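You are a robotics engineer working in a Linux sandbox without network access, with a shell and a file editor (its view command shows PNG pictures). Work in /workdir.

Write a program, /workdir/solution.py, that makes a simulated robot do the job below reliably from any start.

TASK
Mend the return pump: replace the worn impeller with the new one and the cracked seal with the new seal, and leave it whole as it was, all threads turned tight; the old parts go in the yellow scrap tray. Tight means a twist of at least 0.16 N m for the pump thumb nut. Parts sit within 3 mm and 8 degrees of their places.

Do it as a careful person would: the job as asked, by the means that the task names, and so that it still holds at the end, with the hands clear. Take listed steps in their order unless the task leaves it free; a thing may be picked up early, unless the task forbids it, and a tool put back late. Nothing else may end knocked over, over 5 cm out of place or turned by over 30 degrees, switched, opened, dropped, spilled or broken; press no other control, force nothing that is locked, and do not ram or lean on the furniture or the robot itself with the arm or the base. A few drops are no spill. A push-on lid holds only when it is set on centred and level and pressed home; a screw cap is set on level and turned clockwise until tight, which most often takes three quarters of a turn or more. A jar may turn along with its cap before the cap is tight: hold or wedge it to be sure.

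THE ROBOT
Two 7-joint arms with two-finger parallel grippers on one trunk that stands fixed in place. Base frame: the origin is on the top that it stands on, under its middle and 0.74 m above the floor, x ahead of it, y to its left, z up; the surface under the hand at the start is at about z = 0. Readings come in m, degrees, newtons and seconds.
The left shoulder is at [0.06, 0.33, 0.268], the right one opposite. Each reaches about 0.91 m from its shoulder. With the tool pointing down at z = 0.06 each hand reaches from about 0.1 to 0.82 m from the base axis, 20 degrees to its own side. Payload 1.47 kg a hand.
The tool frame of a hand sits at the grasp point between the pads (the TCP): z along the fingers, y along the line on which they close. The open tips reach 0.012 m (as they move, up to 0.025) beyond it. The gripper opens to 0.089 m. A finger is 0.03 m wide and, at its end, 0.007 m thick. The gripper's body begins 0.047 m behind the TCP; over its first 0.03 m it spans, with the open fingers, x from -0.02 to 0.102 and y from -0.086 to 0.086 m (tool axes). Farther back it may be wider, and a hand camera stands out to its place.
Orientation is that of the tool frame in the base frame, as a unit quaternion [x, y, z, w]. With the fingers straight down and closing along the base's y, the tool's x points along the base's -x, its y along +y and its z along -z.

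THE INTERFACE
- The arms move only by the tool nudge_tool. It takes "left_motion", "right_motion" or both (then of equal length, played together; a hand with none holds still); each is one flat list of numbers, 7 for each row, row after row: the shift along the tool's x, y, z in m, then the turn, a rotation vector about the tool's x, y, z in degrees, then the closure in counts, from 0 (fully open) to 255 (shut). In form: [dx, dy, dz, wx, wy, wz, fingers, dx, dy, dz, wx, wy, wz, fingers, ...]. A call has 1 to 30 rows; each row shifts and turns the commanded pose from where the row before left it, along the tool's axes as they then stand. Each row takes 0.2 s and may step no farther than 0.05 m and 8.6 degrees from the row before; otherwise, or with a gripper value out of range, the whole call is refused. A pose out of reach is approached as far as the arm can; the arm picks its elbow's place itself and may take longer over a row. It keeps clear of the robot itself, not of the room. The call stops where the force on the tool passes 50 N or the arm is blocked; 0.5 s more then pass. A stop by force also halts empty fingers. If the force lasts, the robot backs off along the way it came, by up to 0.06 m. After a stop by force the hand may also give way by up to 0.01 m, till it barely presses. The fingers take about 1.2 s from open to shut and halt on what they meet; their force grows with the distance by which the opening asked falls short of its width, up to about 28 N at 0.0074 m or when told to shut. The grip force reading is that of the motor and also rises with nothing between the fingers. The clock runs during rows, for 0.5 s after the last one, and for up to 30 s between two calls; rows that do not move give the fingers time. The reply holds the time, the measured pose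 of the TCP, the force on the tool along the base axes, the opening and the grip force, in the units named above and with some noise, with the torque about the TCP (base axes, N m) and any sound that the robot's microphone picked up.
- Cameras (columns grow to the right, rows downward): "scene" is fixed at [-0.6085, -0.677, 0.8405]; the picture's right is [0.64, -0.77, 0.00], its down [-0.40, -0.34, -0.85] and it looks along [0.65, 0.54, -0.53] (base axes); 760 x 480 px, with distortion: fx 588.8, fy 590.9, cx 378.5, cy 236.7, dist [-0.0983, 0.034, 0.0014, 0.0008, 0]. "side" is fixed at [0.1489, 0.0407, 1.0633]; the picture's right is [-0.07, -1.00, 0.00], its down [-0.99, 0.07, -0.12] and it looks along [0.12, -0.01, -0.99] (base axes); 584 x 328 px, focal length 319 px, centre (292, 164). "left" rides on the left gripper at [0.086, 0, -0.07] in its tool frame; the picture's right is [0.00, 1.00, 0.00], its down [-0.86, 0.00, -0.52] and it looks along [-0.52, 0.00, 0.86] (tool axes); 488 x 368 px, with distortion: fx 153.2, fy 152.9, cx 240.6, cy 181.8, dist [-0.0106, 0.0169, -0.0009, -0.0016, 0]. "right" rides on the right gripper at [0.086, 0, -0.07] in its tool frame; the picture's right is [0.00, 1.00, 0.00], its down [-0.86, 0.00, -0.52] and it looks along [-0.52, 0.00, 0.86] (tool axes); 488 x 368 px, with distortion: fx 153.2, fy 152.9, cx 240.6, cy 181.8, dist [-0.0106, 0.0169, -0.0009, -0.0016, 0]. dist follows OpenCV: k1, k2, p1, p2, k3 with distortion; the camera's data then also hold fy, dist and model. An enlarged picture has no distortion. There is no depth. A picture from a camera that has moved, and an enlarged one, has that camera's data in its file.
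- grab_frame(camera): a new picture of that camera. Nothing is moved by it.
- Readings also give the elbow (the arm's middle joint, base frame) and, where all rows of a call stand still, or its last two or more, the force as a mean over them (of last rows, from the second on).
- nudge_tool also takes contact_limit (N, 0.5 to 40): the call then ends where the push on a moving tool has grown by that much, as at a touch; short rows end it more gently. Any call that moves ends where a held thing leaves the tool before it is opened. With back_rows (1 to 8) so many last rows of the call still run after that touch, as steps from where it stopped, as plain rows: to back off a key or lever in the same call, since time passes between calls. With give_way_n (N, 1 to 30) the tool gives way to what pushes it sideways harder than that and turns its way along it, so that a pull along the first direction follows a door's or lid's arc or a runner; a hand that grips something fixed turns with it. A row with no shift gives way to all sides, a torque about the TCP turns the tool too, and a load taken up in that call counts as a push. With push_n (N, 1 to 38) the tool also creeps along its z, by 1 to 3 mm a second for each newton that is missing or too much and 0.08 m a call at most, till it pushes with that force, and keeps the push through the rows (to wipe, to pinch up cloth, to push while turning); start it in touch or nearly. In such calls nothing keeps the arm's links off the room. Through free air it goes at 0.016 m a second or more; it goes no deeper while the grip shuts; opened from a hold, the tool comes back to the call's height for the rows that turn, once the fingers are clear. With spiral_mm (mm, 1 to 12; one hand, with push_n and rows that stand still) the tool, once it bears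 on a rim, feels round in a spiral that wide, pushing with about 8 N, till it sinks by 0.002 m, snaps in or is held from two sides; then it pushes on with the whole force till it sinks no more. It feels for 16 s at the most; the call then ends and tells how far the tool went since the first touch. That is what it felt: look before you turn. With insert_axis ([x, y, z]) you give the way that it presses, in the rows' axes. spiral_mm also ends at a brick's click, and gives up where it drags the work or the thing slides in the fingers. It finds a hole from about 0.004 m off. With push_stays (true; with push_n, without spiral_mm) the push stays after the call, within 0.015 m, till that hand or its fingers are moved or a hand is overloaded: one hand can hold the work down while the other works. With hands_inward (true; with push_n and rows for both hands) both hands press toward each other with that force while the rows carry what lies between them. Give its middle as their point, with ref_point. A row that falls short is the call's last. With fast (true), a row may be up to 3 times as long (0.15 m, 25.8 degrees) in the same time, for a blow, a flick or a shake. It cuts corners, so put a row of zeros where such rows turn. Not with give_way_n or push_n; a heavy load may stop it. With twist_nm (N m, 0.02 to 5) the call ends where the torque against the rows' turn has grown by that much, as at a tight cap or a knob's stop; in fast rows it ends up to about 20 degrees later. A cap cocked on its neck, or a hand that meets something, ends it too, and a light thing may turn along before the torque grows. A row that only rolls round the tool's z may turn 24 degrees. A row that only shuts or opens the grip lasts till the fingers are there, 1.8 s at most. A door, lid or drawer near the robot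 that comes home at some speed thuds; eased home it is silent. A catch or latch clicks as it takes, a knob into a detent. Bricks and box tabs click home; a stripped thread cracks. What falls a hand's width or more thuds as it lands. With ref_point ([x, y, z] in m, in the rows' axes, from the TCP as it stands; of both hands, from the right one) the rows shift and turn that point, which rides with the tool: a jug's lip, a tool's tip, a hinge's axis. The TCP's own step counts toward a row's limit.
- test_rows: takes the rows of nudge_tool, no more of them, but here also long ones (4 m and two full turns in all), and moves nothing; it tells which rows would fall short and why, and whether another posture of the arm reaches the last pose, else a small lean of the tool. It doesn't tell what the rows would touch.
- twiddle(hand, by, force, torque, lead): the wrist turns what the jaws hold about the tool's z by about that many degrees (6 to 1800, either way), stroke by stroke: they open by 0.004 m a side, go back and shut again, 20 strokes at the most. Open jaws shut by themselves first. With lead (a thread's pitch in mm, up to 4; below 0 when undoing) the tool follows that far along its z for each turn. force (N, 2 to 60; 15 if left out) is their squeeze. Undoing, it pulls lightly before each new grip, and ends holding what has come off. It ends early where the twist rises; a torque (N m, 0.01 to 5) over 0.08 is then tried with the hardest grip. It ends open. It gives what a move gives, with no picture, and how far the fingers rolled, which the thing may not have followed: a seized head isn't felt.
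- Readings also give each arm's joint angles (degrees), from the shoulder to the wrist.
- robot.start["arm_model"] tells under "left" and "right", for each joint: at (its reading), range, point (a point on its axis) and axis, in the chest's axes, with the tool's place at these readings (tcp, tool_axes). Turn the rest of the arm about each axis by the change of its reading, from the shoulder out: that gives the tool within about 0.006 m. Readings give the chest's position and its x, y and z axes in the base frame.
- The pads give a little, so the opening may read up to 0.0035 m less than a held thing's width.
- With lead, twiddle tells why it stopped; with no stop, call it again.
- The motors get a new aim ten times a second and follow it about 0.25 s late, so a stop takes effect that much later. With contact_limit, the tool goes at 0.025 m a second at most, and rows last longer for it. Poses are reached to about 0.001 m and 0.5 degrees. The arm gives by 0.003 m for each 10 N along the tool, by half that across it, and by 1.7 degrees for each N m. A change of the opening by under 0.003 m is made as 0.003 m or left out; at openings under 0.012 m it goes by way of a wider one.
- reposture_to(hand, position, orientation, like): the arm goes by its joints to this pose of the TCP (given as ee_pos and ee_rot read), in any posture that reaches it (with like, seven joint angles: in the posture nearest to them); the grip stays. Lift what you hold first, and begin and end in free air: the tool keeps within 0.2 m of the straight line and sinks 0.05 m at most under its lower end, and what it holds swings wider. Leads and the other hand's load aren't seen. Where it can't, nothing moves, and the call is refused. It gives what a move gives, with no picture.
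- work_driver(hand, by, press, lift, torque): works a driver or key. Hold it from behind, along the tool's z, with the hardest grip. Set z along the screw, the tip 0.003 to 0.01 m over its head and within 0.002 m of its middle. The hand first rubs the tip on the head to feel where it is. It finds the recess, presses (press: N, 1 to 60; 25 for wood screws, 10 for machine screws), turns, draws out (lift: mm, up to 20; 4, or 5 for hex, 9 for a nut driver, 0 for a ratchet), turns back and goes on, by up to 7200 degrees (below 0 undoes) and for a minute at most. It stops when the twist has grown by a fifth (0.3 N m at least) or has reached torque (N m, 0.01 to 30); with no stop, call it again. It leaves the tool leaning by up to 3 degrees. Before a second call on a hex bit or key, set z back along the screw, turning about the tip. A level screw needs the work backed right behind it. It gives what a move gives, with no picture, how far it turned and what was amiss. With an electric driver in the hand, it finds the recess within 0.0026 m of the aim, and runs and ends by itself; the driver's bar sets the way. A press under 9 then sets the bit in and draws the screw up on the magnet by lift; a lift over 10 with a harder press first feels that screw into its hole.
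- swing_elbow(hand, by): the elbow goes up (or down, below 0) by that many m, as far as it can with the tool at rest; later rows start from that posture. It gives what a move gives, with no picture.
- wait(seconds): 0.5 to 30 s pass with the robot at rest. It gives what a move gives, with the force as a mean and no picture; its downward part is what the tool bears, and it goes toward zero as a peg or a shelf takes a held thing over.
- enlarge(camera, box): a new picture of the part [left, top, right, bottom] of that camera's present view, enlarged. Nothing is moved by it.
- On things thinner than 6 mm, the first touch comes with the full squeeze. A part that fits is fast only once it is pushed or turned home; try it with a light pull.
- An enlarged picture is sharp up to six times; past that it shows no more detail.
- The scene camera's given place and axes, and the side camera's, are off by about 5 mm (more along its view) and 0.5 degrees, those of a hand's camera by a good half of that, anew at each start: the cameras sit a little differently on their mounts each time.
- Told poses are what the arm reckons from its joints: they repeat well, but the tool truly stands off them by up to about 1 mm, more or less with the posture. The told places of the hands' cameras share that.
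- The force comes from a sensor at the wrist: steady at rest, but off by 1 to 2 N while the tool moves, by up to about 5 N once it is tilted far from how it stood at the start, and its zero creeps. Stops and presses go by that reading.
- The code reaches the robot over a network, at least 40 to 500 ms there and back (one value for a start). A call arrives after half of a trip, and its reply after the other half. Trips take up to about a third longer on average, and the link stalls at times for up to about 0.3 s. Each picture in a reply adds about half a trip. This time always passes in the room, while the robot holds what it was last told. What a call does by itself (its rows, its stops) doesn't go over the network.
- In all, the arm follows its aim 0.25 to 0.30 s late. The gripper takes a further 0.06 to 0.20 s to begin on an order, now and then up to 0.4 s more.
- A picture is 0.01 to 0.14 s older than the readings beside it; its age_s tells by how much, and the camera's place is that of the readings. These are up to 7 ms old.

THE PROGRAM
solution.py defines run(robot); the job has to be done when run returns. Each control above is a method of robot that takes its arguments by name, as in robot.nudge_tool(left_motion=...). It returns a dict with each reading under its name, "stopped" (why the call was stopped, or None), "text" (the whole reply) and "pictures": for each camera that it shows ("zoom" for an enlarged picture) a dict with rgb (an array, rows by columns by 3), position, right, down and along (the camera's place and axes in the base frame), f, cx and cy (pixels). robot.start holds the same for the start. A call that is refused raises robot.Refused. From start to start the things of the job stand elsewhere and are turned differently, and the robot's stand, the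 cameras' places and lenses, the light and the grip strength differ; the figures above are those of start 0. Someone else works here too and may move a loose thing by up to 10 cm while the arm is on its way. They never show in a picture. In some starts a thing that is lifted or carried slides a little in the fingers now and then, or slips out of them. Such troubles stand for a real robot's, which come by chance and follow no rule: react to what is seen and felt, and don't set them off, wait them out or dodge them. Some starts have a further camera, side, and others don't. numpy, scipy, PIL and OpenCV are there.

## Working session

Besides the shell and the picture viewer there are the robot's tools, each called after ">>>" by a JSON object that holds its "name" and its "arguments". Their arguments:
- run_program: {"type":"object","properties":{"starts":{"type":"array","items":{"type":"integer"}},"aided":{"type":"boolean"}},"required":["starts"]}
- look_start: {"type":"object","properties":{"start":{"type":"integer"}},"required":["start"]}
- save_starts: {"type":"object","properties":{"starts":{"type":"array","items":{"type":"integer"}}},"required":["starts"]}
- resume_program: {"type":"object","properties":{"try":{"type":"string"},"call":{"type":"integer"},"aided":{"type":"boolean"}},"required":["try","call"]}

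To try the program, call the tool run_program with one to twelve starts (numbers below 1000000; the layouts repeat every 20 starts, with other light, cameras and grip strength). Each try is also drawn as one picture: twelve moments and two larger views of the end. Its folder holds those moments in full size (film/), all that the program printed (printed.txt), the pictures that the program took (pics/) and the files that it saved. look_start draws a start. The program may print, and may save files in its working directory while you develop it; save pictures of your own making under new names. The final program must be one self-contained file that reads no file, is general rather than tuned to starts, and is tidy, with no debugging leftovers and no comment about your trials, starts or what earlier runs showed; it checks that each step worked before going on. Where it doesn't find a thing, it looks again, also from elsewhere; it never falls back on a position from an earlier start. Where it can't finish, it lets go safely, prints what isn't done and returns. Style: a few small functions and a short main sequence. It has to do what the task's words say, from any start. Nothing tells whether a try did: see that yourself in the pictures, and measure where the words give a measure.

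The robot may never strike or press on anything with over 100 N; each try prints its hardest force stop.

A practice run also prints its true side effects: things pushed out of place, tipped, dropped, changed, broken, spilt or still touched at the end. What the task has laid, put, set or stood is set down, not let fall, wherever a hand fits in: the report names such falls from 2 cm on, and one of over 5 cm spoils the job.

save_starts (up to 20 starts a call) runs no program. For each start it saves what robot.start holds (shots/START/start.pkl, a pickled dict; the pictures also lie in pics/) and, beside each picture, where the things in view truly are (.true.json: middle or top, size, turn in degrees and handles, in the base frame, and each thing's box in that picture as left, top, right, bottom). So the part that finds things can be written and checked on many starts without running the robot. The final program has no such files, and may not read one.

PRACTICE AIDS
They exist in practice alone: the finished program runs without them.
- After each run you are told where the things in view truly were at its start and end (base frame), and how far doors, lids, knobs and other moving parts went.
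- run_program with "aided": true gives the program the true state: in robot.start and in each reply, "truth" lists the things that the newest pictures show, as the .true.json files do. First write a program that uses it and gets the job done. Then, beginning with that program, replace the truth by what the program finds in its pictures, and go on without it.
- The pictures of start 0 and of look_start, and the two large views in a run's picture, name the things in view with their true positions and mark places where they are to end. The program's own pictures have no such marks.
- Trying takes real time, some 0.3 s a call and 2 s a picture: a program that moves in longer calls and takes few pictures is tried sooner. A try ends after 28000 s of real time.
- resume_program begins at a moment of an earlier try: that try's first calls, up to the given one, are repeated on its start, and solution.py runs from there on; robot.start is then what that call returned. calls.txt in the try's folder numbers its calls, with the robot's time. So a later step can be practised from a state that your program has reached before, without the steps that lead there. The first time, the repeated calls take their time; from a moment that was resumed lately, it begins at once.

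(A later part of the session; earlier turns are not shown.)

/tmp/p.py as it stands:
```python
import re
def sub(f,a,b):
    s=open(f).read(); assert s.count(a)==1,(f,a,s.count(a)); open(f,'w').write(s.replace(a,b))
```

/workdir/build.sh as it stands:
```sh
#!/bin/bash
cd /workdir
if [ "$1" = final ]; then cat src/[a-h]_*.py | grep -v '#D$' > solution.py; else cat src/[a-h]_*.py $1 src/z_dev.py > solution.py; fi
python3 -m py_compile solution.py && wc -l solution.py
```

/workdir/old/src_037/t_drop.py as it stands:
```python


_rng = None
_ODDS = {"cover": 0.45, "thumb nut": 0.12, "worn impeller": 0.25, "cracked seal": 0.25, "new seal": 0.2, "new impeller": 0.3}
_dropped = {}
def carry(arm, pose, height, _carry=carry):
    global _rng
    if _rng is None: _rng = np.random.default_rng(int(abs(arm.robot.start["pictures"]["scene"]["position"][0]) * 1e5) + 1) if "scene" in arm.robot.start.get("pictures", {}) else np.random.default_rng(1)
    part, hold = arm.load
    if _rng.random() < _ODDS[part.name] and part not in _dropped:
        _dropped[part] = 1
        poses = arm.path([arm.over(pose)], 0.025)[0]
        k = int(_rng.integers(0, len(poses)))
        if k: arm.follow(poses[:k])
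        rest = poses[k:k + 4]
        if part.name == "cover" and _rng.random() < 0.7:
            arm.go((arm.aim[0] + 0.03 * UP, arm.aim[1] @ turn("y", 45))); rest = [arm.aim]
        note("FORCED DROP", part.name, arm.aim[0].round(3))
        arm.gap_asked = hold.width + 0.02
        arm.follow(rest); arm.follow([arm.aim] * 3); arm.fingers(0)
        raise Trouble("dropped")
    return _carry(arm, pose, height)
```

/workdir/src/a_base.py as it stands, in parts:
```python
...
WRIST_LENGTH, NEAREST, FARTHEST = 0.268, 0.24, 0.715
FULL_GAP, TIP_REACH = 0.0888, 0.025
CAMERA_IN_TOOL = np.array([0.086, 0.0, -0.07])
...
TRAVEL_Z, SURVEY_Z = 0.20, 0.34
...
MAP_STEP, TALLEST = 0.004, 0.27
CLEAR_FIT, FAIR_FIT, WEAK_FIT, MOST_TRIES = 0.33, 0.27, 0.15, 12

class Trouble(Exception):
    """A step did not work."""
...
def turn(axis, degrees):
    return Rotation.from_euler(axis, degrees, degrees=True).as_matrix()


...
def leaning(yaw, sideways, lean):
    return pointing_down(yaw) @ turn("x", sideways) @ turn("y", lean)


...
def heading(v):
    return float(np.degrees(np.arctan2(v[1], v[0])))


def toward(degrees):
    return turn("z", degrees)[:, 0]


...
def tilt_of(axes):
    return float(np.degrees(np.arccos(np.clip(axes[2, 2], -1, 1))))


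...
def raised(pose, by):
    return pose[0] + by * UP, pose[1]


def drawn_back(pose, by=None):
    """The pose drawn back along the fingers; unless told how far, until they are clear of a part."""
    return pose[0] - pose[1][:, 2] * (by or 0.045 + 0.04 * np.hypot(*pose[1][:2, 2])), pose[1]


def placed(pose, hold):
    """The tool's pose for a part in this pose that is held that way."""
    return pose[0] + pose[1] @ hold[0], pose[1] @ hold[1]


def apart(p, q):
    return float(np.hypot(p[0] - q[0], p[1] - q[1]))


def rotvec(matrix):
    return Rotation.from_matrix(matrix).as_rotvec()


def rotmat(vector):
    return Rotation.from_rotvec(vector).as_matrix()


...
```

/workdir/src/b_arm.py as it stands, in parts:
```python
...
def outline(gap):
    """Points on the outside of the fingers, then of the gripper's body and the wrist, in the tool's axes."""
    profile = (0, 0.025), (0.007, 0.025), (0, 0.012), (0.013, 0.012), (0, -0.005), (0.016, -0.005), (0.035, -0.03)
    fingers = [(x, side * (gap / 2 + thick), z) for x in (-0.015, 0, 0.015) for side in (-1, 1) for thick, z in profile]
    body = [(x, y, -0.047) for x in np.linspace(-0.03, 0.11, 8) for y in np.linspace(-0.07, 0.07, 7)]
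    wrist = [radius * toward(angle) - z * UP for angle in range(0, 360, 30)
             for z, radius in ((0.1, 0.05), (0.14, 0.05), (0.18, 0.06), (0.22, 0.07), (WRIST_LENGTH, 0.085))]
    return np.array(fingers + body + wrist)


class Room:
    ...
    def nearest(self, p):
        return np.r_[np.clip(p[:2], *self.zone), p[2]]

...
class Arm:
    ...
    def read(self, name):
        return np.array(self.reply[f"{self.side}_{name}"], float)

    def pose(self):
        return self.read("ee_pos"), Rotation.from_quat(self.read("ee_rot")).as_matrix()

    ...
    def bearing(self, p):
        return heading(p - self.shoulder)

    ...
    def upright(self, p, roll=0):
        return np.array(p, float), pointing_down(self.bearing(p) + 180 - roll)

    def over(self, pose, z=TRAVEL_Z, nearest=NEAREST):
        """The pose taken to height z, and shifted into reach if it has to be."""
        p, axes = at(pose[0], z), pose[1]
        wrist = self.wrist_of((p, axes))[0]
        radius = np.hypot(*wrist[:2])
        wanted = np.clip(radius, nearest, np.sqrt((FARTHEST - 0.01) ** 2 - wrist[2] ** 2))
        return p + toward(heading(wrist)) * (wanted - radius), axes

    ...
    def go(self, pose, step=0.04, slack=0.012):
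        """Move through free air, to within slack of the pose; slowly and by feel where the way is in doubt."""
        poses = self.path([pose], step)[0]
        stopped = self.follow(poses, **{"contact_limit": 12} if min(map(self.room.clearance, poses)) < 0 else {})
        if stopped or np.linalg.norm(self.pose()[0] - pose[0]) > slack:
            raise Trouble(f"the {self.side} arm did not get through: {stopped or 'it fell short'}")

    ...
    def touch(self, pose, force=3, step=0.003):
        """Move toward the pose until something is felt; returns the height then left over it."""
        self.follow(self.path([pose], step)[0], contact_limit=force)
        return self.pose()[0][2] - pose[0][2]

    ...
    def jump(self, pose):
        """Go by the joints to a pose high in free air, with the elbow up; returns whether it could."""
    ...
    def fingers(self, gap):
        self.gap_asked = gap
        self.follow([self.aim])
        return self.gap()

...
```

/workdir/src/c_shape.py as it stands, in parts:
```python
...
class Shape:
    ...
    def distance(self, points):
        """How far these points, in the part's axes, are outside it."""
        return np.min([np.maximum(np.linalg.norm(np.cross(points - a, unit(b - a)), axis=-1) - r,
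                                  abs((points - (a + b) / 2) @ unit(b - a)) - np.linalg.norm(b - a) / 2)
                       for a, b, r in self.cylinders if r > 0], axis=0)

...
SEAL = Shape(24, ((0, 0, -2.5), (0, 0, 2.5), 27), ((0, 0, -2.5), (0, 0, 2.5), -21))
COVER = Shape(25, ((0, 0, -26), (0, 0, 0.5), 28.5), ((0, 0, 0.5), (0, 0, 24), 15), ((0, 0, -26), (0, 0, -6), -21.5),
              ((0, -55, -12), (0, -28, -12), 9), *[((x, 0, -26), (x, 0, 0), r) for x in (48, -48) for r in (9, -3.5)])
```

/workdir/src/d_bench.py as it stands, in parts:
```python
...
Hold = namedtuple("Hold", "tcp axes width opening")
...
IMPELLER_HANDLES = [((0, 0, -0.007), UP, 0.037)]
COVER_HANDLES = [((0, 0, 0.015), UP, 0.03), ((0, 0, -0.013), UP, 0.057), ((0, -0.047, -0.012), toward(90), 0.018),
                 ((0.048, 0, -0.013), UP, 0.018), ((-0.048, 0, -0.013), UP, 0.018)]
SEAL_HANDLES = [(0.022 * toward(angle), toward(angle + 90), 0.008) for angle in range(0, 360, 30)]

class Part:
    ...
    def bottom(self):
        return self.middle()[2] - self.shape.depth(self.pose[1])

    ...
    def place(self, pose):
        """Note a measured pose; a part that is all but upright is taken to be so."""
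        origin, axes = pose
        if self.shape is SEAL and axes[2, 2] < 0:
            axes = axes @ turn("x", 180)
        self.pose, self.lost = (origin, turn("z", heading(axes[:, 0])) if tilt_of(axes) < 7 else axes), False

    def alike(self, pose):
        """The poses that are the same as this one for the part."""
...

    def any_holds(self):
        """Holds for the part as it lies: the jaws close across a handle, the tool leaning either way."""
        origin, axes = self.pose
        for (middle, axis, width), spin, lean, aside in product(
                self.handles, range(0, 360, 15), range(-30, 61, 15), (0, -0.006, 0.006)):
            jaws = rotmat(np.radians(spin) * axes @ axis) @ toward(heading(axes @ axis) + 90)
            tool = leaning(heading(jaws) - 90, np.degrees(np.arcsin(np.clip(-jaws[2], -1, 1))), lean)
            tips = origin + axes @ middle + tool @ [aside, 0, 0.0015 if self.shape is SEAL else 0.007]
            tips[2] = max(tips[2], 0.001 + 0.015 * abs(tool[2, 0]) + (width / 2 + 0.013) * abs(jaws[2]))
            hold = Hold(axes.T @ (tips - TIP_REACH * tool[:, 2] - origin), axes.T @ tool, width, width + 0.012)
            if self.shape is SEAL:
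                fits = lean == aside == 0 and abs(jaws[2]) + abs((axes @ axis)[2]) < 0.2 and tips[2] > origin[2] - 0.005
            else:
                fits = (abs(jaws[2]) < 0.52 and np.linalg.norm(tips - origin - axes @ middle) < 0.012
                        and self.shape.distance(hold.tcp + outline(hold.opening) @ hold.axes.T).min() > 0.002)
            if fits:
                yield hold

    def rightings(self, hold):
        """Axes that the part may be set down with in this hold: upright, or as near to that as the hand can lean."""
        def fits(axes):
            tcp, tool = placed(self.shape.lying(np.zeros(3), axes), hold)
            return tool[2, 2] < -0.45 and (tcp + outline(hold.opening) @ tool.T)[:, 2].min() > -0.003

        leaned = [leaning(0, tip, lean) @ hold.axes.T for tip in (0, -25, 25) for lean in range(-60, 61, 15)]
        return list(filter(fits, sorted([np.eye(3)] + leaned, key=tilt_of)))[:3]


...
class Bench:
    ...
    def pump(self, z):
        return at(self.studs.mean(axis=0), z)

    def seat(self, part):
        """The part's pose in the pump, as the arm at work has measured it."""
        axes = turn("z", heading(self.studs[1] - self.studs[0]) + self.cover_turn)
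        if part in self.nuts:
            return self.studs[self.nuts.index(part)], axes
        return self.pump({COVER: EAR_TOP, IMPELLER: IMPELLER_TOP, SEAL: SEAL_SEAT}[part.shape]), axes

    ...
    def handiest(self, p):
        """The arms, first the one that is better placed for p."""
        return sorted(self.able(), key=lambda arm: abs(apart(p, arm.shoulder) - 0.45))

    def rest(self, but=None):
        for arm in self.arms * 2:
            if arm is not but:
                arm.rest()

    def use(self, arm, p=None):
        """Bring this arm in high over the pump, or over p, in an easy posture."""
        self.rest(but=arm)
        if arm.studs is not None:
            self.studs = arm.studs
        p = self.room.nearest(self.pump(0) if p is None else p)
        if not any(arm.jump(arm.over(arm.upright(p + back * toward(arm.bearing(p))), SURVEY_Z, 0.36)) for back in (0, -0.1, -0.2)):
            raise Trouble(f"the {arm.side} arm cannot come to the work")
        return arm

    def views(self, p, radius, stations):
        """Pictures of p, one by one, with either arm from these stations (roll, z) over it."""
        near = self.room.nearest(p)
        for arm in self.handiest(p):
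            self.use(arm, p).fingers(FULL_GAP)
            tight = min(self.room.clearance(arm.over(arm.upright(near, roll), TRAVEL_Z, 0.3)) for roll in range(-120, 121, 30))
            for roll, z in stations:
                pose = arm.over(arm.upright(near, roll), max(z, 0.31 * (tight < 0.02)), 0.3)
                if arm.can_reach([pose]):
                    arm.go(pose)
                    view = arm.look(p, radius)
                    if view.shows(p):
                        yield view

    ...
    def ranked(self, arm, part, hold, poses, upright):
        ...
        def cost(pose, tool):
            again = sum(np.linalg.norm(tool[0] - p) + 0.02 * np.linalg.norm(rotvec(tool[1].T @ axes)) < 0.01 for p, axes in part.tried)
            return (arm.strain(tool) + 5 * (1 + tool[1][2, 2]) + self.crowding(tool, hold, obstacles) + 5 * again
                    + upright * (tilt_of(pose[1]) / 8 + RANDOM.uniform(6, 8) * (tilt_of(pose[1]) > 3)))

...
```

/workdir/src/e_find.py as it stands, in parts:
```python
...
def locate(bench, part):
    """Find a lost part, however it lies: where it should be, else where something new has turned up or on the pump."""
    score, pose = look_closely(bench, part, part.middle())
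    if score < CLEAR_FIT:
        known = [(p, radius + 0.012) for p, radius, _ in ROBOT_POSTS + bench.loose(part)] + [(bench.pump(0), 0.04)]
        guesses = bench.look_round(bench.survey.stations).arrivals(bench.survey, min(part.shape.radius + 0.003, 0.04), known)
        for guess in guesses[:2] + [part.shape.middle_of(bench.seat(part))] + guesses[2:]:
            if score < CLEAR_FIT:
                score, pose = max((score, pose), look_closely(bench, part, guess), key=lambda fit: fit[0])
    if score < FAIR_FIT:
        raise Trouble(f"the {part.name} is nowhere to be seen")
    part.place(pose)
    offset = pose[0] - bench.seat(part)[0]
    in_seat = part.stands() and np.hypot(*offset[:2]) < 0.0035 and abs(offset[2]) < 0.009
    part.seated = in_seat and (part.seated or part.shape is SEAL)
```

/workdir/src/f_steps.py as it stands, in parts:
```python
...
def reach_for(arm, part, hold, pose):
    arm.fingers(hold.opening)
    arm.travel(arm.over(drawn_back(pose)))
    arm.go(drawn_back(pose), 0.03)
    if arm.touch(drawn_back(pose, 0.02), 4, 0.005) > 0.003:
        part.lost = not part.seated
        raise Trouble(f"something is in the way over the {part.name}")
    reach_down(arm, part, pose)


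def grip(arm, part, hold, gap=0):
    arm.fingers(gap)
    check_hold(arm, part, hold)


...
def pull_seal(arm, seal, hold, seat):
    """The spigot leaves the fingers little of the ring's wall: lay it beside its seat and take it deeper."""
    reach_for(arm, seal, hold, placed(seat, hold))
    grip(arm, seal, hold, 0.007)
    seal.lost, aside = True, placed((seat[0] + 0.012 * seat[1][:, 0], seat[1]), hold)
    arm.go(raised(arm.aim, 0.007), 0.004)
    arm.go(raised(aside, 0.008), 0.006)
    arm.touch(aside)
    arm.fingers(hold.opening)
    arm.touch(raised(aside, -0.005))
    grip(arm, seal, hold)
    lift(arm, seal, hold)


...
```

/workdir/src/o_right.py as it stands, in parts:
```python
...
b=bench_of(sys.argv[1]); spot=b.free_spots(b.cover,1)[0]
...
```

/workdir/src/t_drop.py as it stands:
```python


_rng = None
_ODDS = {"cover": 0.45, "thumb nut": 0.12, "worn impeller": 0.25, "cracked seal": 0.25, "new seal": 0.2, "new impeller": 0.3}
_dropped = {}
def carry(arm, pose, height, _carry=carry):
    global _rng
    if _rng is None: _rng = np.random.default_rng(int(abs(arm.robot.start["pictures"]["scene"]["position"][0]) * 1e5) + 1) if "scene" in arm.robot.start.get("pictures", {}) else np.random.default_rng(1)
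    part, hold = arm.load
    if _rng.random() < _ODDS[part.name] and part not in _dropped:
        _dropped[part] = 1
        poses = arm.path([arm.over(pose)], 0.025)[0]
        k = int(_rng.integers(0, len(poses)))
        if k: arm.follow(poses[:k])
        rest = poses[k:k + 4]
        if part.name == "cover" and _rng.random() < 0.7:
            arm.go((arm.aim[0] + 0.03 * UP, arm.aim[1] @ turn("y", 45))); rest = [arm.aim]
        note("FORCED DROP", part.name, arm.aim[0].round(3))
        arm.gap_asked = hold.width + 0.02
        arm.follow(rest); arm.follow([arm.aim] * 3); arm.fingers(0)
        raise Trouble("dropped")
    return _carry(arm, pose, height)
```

```bash
cd /workdir && cp -r src old/src_038 && cat > /tmp/e1.py <<'E'
exec(open('/tmp/p.py').read())
sub('src/c_shape.py',"((0, -55, -12), (0, -28, -12), 9)","((5.5, -55, -14), (5.5, -27, -14), 8.5)")
sub('src/d_bench.py',"((0, -0.047, -0.012), toward(90), 0.018)","((0.0055, -0.047, -0.014), toward(90), 0.017)")
sub('src/a_base.py',"= 0.33, 0.27, 0.15, 12","= 0.3, 0.27, 0.15, 12")
s=open('src/d_bench.py').read()
a=s.index("    def any_holds(self):"); b=s.index("    def rightings(")
s=s[:a]+'''    def any_holds(self):
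        """Holds for the part as it lies: the jaws close across a handle, the tool leaning either way."""
        origin, axes = self.pose
        for (middle, axis, width), spin, lean in product(self.handles, range(0, 360, 15), range(-30, 61, 15)):
            jaws = rotmat(np.radians(spin) * axes @ axis) @ toward(heading(axes @ axis) + 90)
            tool = leaning(heading(jaws) - 90, np.degrees(np.arcsin(np.clip(-jaws[2], -1, 1))), lean)
            if self.shape is SEAL:
                along_wall = abs(tool[:, 0] @ axes @ axis) > 0.98 and (axes @ middle)[2] > -0.012
                found = [self.bite(tool, middle, width, 0, 0.0015)] * bool(along_wall and abs(jaws[2]) < 0.2)
            else:
                found = [self.bite(tool, middle, width, aside, 0.007) for aside in ASIDES if abs(jaws[2]) < 0.52]
                found = [(depth, hold) for depth, hold in found if depth > 0.002
                         and self.shape.distance(hold.tcp + outline(hold.opening) @ hold.axes.T).min() > 0.002]
            if found:
                yield max(found, key=lambda bite: bite[0])[1]

    def bite(self, tool, middle, width, aside, depth):
        """A hold with the tips this far past a handle's middle, or as far as the table lets them; and its margin."""
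        origin, axes = self.pose
        start = axes @ middle + aside * tool[:, 0]
        lowest = 0.001 + FINGER_HALF * abs(tool[2, 0]) + (width / 2 + 0.013) * abs(tool[2, 1])
        depth = min(depth, (lowest - origin[2] - start[2]) / tool[2, 2])
        hold = Hold(axes.T @ (start + (depth - TIP_REACH) * tool[:, 2]), axes.T @ tool, width, width + 0.012)
        return min(depth, FINGER_HALF - abs(aside)), hold

'''+s[b:]
open('src/d_bench.py','w').write(s)
sub('src/d_bench.py',"SEAL_HANDLES = [","ASIDES = 0, -0.006, 0.006, -0.011, 0.011\nSEAL_HANDLES = [")
sub('src/a_base.py',"FULL_GAP, TIP_REACH = 0.0888, 0.025","FULL_GAP, TIP_REACH, FINGER_HALF = 0.0888, 0.025, 0.015")
sub('src/b_arm.py',"for x in (-0.015, 0, 0.015) for side","for x in (-FINGER_HALF, 0, FINGER_HALF)\n               for side")
sub('src/d_bench.py',"""        self.pose, self.lost = (origin, turn("z", heading(axes[:, 0])) if tilt_of(axes) < 7 else axes), False
""","""        self.pose, self.lost = (origin, turn("z", heading(axes[:, 0])) if tilt_of(axes) < 7 else axes), False
        self.pose = raised(self.pose, max(0, -self.bottom()))
""")
sub('src/d_bench.py',"tilt_of(pose[1]) / 8 +","tilt_of(pose[1]) / 5 +")
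sub('src/d_bench.py','''    def use(self, arm, p=None):
        """Bring this arm in high over the pump, or over p, in an easy posture."""
        self.rest(but=arm)
        if arm.studs is not None:
            self.studs = arm.studs
        p = self.room.nearest(self.pump(0) if p is None else p)
        if not any(arm.jump(arm.over(arm.upright(p + back * toward(arm.bearing(p))), SURVEY_Z, 0.36)) for back in (0, -0.1, -0.2)):
            raise Trouble(f"the {arm.side} arm cannot come to the work")
        return arm
''','''    def bring(self, arm, p):
        """Bring this arm in high over p, in an easy posture; returns whether it could."""
        self.rest(but=arm)
        if arm.studs is not None:
            self.studs = arm.studs
        places = [self.room.nearest(p) - back * toward(arm.bearing(p)) for back in (0, 0.1, 0.2)]
        return any(arm.jump(arm.over(arm.upright(place), SURVEY_Z, 0.36)) for place in places)

    def use(self, arm, p=None):
        if not self.bring(arm, self.pump(0) if p is None else p):
            raise Trouble(f"the {arm.side} arm cannot come to the work")
        return arm
''')
sub('src/d_bench.py','''        for arm in self.handiest(p):
            self.use(arm, p).fingers(FULL_GAP)
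''','''        for arm in (arm for arm in self.handiest(p) if self.bring(arm, p)):
            arm.fingers(FULL_GAP)
''')
sub('src/f_steps.py','''    """The spigot leaves the fingers little of the ring's wall: lay it beside its seat and take it deeper."""
    reach_for(arm, seal, hold, placed(seat, hold))
    grip(arm, seal, hold, 0.007)
    seal.lost, aside = True, placed((seat[0] + 0.012 * seat[1][:, 0], seat[1]), hold)
    arm.go(raised(arm.aim, 0.007), 0.004)
''','''    """The spigot leaves the fingers little of the ring's wall: press down for it, lay it aside and take it deeper."""
    seated, aside = (placed((seat[0] + out * seat[1][:, 0], seat[1]), hold) for out in (-0.001, 0.012))
    reach_for(arm, seal, hold, seated)
    arm.go(raised(arm.aim, -0.003))
    grip(arm, seal, hold, 0.007)
    seal.lost = True
    arm.go(raised(seated, 0.008), 0.004)
''')
sub('src/f_steps.py','''    arm.go(drawn_back(pose), 0.03)
    if arm.touch(drawn_back(pose, 0.02), 4, 0.005) > 0.003:
''','''    if arm.touch(drawn_back(pose), 6, 0.01) > 0.003 or arm.touch(drawn_back(pose, 0.02), 4, 0.005) > 0.003:
''')
E
python3 /tmp/e1.py && ./build.sh && cat src/o_right.py src/o_park.py src/o_arr.py; ./lg 038_start125 "FORCED DROP new imp" 40 | cut -c1-200
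```

```text
1599 solution.py
src=open('/workdir/src/o_park.py').read().split("if __name__")[0]; exec(src)
import time
b=bench_of(sys.argv[1]); spot=b.free_spots(b.cover,1)[0]
for p in b.nuts+[b.cover]: p.pose,p.seated=None,False
cases={b.cover:[turn('x',180),turn('x',135),turn('x',-119),turn('y',150),turn('x',-90)@turn('z',24),turn('x',-110)@turn('z',24),turn('x',90)@turn('z',45)],
 b.nuts[0]:[turn('x',90)], b.new_impeller:[turn("x",77),turn("x",73)]}
for part,ax in cases.items():
  keep=part.pose
  for a in ax:
    for h in (0,100,220):
        t=time.time(); part.tried=[]; part.pose=part.shape.lying(spot,turn('z',h)@a); H=list(part.any_holds()); spots=b.free_spots(part)
        try:
            arm,hold,src,tgt=b.plan(part,H,[part.pose],lambda hold:b.parking(part,part.rightings(hold),spots))
            o=b.obstacles(part)
            print(part.name,round(tilt_of(a)),h,'holds',len(H),arm.side,'w',hold.width,[(round(tilt_of(-placed(e,hold)[1])),round(np.degrees(np.arcsin(placed(e,hold)[1][2,1]))),round(b.crowding(placed(e,hold),hold,o),1),round(arm.strain(placed(e,hold)),1)) for e in (src,tgt)],'->',round(tilt_of(tgt[1])),'t',round(time.time()-t))
        except Trouble as e: print(part.name,round(tilt_of(a)),h,len(H),e)
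  part.pose=keep
import os; os.environ['PARTS']='a_base b_arm c_see c_shape d_bench'
exec(open('/workdir/src/off.py').read())
import pickle
class R: pass
def bench_of(run):
    s=int(run.split('start')[1]); r=R(); r.start=pickle.load(open(f'/workdir/shots/{s%20}/start.pkl','rb')); b=Bench(r)
    b.survey=Survey(pics(run)[:4],None)
    th={t['name']:t for f in glob.glob(f'/workdir/shots/{s%20}/pics/*.true.json') for t in json.load(open(f))['things']}
    c=lambda n:np.array(th[n].get('centre',th[n].get('top')))
    T=truth(s); b.studs=np.array([at(p,NUT_TOP) for p in T['pump thumb nut']]); found=[c('new seal'),c('new impeller'),c('svc scrap')]
    b.room.heights=b.survey.heights(list(zip([b.pump(0)]+found,(0.12,0.15,0.06,0.13))))
    for p in found: b.room.take_in(p,0.02)
    b.room.take_in(b.pump(0),0.17)
    b.new_seal.pose,b.new_impeller.pose=(found[0],np.eye(3)),(at(found[1],0.052),np.eye(3)); b.tray=found[2]; b.tray_along=toward(th['svc scrap']['yaw'])
    for part in (*b.nuts,b.cover,b.old_impeller,b.old_seal): part.pose,part.seated=b.seat(part),True
    b.use=lambda arm,p=None:arm
    for a in b.arms: a.can_reach=lambda *x:True
    return b
if __name__=='__main__':
  ims=[];lab=[]
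  for run in sys.argv[1:]:
    b=bench_of(run); S=b.survey
    im=np.zeros(S.clutter.shape+(3,),np.uint8); im[...,2]=S.clutter*110; im[...,1]=b.room.heights/0.27*155; out=[]
    for part in (*b.nuts,b.cover):
        arm,hold,src,tgt=b.plan(part,part.holds,part.alike(b.seat(part)),lambda _:b.parking(part))
        part.pose,part.seated=tgt,False; out.append((arm.side[0],round(apart(tgt[0],b.pump(0)),2),round(b.crowding(placed(tgt,hold),hold,b.obstacles(part)),1),round(arm.strain(placed(tgt,hold)),1)))
        for q in tgt[0]+part.shape.rim@tgt[1].T:
            u=((q-MAP[0,0])/MAP_STEP).astype(int); im[u[0],u[1]]=255
    print(run[5:],out); ims.append(im[::-1,::-1][50:]); lab.append(run.split('start')[1])
  cv2.imwrite('/workdir/v/h.png',mont(ims,5,lab))
exec(open('/workdir/src/off.py').read())
import re,pickle
COL={'thumb nut':'white','cover':'black','new impeller':'blue','worn impeller':'brown','new seal':'red','cracked seal':'grey'}
def cases(run):
    F=sorted(glob.glob(f'{run}/pics/*zoom.png'),key=lambda f:int(f.split('/')[-1].split('_')[0])); k=0; last={}; out=[]; name=None; group=[]; pump=None
    P=[np.array(json.load(open(f[:-4]+'.json'))['position']) for f in F]
    for n,l in enumerate(open(run+'/log.txt'),1):
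        m=re.match(r'# calibrated (\w+) \d \[(.*?)\]',l)
        if m: pump=np.array(m[2].split(),float)[6:].reshape(2,2).mean(0)/1000
        m=re.match(r'   T (.*?) (\[.*\]) (\S+) (\S+)',l)
        if m: key=m[1].replace('pump ',''); last[key]=(last.get(key,[])+[json.loads(m[2])])[-(2 if 'nut' in key else 1):]
        m=re.match(r'# fit (.*?) guess \[(.*?)\]',l)
        if m:
            if len(group)==4: out.append(dict(run=run,line=n,name=m[1],first=F[:4],second=group,last=dict(last),pump=pump))
            group=[]
        if re.match(r'\d+ pic',l):
            if 4<k<len(F) and len(group)<4 and np.linalg.norm(P[k]-P[len(group)])<0.01: group=group+[F[k]]
            k+=1
    return out
if __name__=='__main__':
    E=[]; seen=set()
    for r in sorted(glob.glob('runs/03[267]_*')):
        for e in cases(r):
            key=(r,e['name'],str(np.round(e['last'].get(e['name'],[0]),2)))
            if key not in seen: seen.add(key); E.append(e)
    pickle.dump(E,open('/tmp/arr.pkl','wb')); print(len(E))
    for e in E: print(e['run'][5:],e['line'],e['name'],e['last'].get(e['name']))
1094: FORCED DROP new impeller [ .204 -.18 .2 ]
1099: TROUBLE dropped
1115: fit new impeller guess [ .189 -.084 .026] 3 score .00 [ .175 -.078 .026] 126 TRUE [.174 -.212 .016] 129.0 76
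1147: fit new impeller guess [ .17 -.212 .008] 3 score .32 [ .172 -.213 .017] 68 TRUE [.174 -.212 .016] 129.0 76
1165: fit new impeller guess [.198 .232 .008] 3 score -.00 [.184 .208 .025] 24 TRUE [.174 -.212 .016] 129.0 76
1179: fit new impeller guess [.16 .119 .086] 3 score -.00 [.159 .096 .077] 110 TRUE [.174 -.212 .016] 129.0 76
1193: fit new impeller guess [ .194 -.172 .035] 3 score .08 [ .167 -.207 .037] 81 TRUE [.174 -.212 .016] 129.0 76
1213: fit new impeller guess [ .158 -.26 .008] 3 score .19 [ .149 -.242 .021] 101 TRUE [.174 -.212 .016] 129.0 76
1233: fit new impeller guess [ .149 -.242 .021] 3 score .28 [ .171 -.214 .015] 79 TRUE [.174 -.212 .016] 129.0 76
1252: TROUBLE the right arm cannot come to the work
1265: fit new impeller guess [ .189 -.084 .026] 3 score .00 [ .186 -.074 .017] 89 TRUE [.174 -.212 .016] 129.0 76
1299: fit new impeller guess [ .17 -.212 .008] 3 score .32 [ .171 -.214 .014] 79 TRUE [.174 -.212 .016] 129.0 76
1318: fit new impeller guess [.206 .24 .008] 3 score .00 [.226 .229 .024] 174 TRUE [.174 -.212 .016] 129.0 76
1332: fit new impeller guess [.16 .119 .086] 3 score -.00 [.176 .144 .105] 104 TRUE [.174 -.212 .016] 129.0 76
1346: fit new impeller guess [ .194 -.176 .035] 3 score .27 [ .173 -.214 .018] 70 TRUE [.174 -.212 .016] 129.0 76
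1364: fit new impeller guess [ .173 -.214 .018] 3 score .31 [ .172 -.214 .018] 67 TRUE [.174 -.212 .016] 129.0 76
1385: fit new impeller guess [ .158 -.26 .008] 3 score .18 [ .149 -.242 .022] 102 TRUE [.174 -.212 .016] 129.0 76
1405: fit new impeller guess [ .149 -.242 .022] 3 score .29 [ .172 -.213 .016] 80 TRUE [.174 -.212 .016] 129.0 76
1431: fit new impeller guess [.738 .54 .008] 3 score -.00 [.72 .534 .019] 54 TRUE [.174 -.212 .016] 129.0 76
1449: TROUBLE the right arm cannot come to the work
1462: fit new impeller guess [ .189 -.084 .026] 3 score -.00 [ .207 -.061 .025] 121 TRUE [.174 -.212 .016] 129.0 76
1495: fit new impeller guess [ .17 -.212 .008] 3 score .30 [ .172 -.214 .015] 80 TRUE [.174 -.212 .016] 129.0 76
1509: fit new impeller guess [ .19 -.176 .035] 3 score .15 [ .169 -.207 .037] 77 TRUE [.174 -.212 .016] 129.0 76
1528: fit new impeller guess [ .169 -.207 .037] 3 score .30 [ .172 -.213 .016] 80 TRUE [.174 -.212 .016] 129.0 76
1541: fit new impeller guess [.16 .119 .086] 3 score -.00 [.184 .141 .072] 55 TRUE [.174 -.212 .016] 129.0 76
1560: fit new impeller guess [.198 .232 .008] 3 score .00 [.222 .216 .027] 157 TRUE [.174 -.212 .016] 129.0 76
1580: fit new impeller guess [ .158 -.26 .008] 3 score .18 [ .149 -.242 .022] 102 TRUE [.174 -.212 .016] 129.0 76
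1600: fit new impeller guess [ .149 -.242 .022] 3 score .28 [ .171 -.214 .016] 79 TRUE [.174 -.212 .016] 129.0 76
1613: TROUBLE the right arm cannot come to the work
1626: fit new impeller guess [ .189 -.084 .026] 3 score -.00 [ .21 -.085 .023] 118 TRUE [.174 -.212 .016] 129.0 76
1660: fit new impeller guess [ .17 -.212 .008] 3 score .33 [ .171 -.215 .013] 73 TRUE [.174 -.212 .016] 129.0 76
1674: fit new impeller guess [ .19 -.176 .035] 3 score .23 [ .172 -.212 .023] 66 TRUE [.174 -.212 .016] 129.0 76
1693: fit new impeller guess [ .172 -.212 .023] 3 score .29 [ .171 -.214 .014] 80 TRUE [.174 -.212 .016] 129.0 76
1706: fit new impeller guess [.16 .119 .086] 3 score .00 [.169 .119 .082] 87 TRUE [.174 -.212 .016] 129.0 76
1725: fit new impeller guess [.206 .24 .008] 3 score -.00 [.189 .252 .016] 95 TRUE [.174 -.212 .016] 129.0 76
1745: fit new impeller guess [ .158 -.26 .008] 3 score .19 [ .149 -.242 .02 ] 101 TRUE [.174 -.212 .016] 129.0 76
1765: fit new impeller guess [ .149 -.242 .02 ] 3 score .30 [ .172 -.213 .015] 76 TRUE [.174 -.212 .016] 129.0 76
1791: fit new impeller guess [.734 .528 .008] 3 score .00 [.724 .505 .032] 18 TRUE [.174 -.212 .016] 129.0 76
1816: fit new impeller guess [.694 .484 .035] 3 score -.00 [.704 .47 .045] 36 TRUE [.174 -.212 .016] 129.0 76
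1834: TROUBLE the right arm cannot come to the work
```

```bash
cd /workdir && cat > /tmp/e2.py <<'E'
exec(open('/tmp/p.py').read())
sub('src/e_find.py',"            if score < CLEAR_FIT:\n                score, pose = max","            if score < CLEAR_FIT and apart(guess, bench.room.nearest(guess)) < 0.2:\n                score, pose = max")
sub('src/o_right.py',"turn('x',90)@turn('z',45)],\n b.nuts[0]:[turn('x',90)], b.new_impeller:[turn(\"x\",77),turn(\"x\",73)]}","np.array([[.41,-.64,.65],[-.84,.02,.54],[-.36,-.77,-.53]])],\n b.nuts[0]:[turn('x',90),turn('x',180),turn('x',51)], b.new_impeller:[turn('x',77),turn('x',180)], b.new_seal:[turn('x',0),turn('x',25),turn('x',60),turn('x',88)]}")
sub('src/o_right.py',"for h in (0,100,220):","for h in (0,130):")
sub('src/o_right.py',"turn('z',h)@a)","turn('z',h)@rotmat(rotvec(a)))")
E
python3 /tmp/e2.py && ./build.sh && python3 src/o_right.py runs/038_start125
```

```text
1599 solution.py
cover 180 0 holds 241 left w 0.017 [(61, 15, 0.0, 0.6), (60, 0, 0.4, 0.0)] -> 61 t 21
cover 180 130 holds 241 left w 0.017 [(60, 0, 0.1, 0.7), (60, 0, 0.3, 0.0)] -> 60 t 21
cover 135 0 holds 44 right w 0.03 [(46, 11, 0.2, 1.0), (60, 0, 0.8, 0.0)] -> 31 t 4
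cover 135 130 holds 44 left w 0.03 [(32, -11, 0.2, 0.5), (60, 0, 0.2, 0.0)] -> 46 t 4
cover 119 0 holds 177 left w 0.017 [(45, 0, 0.0, 0.7), (45, 0, 0.1, 0.0)] -> 29 t 14
cover 119 130 holds 177 left w 0.017 [(33, -14, 0.0, 0.0), (63, 25, 0.0, 0.4)] -> 23 t 15
cover 150 0 holds 203 left w 0.018 [(33, -14, 1.1, 0.8), (60, 0, 0.0, 0.0)] -> 63 t 18
cover 150 130 holds 203 right w 0.018 [(45, 0, 0.1, 0.8), (60, 0, 0.5, 0.6)] -> 45 t 18
cover 90 0 holds 230 right w 0.03 [(30, 0, 0.0, 0.0), (60, 0, 0.0, 0.4)] -> 0 t 19
cover 90 130 holds 230 left w 0.03 [(30, 0, 0.0, 0.1), (60, 0, 0.0, 0.4)] -> 0 t 18
cover 110 0 holds 207 left w 0.03 [(60, 0, 1.2, 1.1), (50, 0, 0.7, 0.0)] -> 0 t 17
cover 110 130 holds 207 left w 0.03 [(60, 0, 0.4, 0.7), (50, 0, 0.7, 0.0)] -> 0 t 17
cover 122 0 holds 123 left w 0.018 [(63, -25, 0.0, 0.8), (45, 0, 0.3, 0.0)] -> 21 t 11
cover 122 130 holds 123 left w 0.018 [(63, -25, 0.6, 0.3), (45, 0, 0.0, 0.0)] -> 21 t 9
thumb nut 90 0 holds 42 right w 0.024 [(45, 0, 0.5, 0.2), (30, 0, 0.7, 0.0)] -> 15 t 4
thumb nut 90 130 holds 42 left w 0.024 [(30, 0, 0.2, 0.5), (30, 0, 0.6, 0.0)] -> 30 t 4
thumb nut 180 0 holds 168 left w 0.024 [(60, 0, 0.2, 0.4), (30, 0, 0.6, 0.0)] -> 90 t 14
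thumb nut 180 130 holds 168 left w 0.024 [(60, 0, 0.2, 0.4), (30, 0, 0.6, 0.0)] -> 90 t 14
thumb nut 51 0 holds 46 right w 0.024 [(30, 0, 0.1, 0.0), (21, 0, 0.4, 0.0)] -> 0 t 4
thumb nut 51 130 holds 46 left w 0.024 [(30, 0, 0.1, 0.5), (21, 0, 0.4, 0.0)] -> 0 t 4
new impeller 77 0 holds 62 right w 0.037 [(45, 0, 0.3, 0.3), (32, 0, 0.0, 0.0)] -> 0 t 5
new impeller 77 130 holds 62 left w 0.037 [(33, -15, 0.2, 0.6), (45, 0, 0.3, 0.0)] -> 2 t 5
new impeller 180 0 holds 168 left w 0.037 [(60, 0, 0.2, 0.4), (30, 0, 0.3, 0.0)] -> 90 t 14
new impeller 180 130 holds 168 left w 0.037 [(60, 0, 0.2, 0.4), (30, 0, 0.2, 0.0)] -> 90 t 14
new seal 0 0 holds 24 right w 0.008 [(0, 0, 0.2, 0.0), (0, 0, 0.2, 0.0)] -> 0 t 3
new seal 0 130 holds 24 right w 0.008 [(0, 0, 0.2, 0.0), (0, 0, 0.2, 0.0)] -> 0 t 3
new seal 25 0 holds 36 right w 0.008 [(15, 0, 0.0, 0.0), (10, 0, 0.3, 0.0)] -> 0 t 4
new seal 25 130 holds 36 left w 0.008 [(15, 0, 0.0, 0.4), (10, 0, 0.3, 0.0)] -> 0 t 4
new seal 60 0 holds 40 right w 0.008 [(60, 0, 0.0, 0.7), (0, 0, 0.2, 0.0)] -> 0 t 3
new seal 60 130 holds 40 left w 0.008 [(60, 10, 0.0, 0.5), (25, -25, 0.4, 0.0)] -> 9 t 3
new seal 88 0 holds 18 right w 0.008 [(0, 0, 0.0, 0.7), (25, -25, 0.0, 0.0)] -> 63 t 1
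new seal 88 130 holds 18 right w 0.008 [(0, 0, 0.0, 0.1), (25, 25, 0.0, 0.0)] -> 63 t 1
```

```bash
cd /workdir && ./build.sh src/t_drop.py
```

```text
1621 solution.py
```

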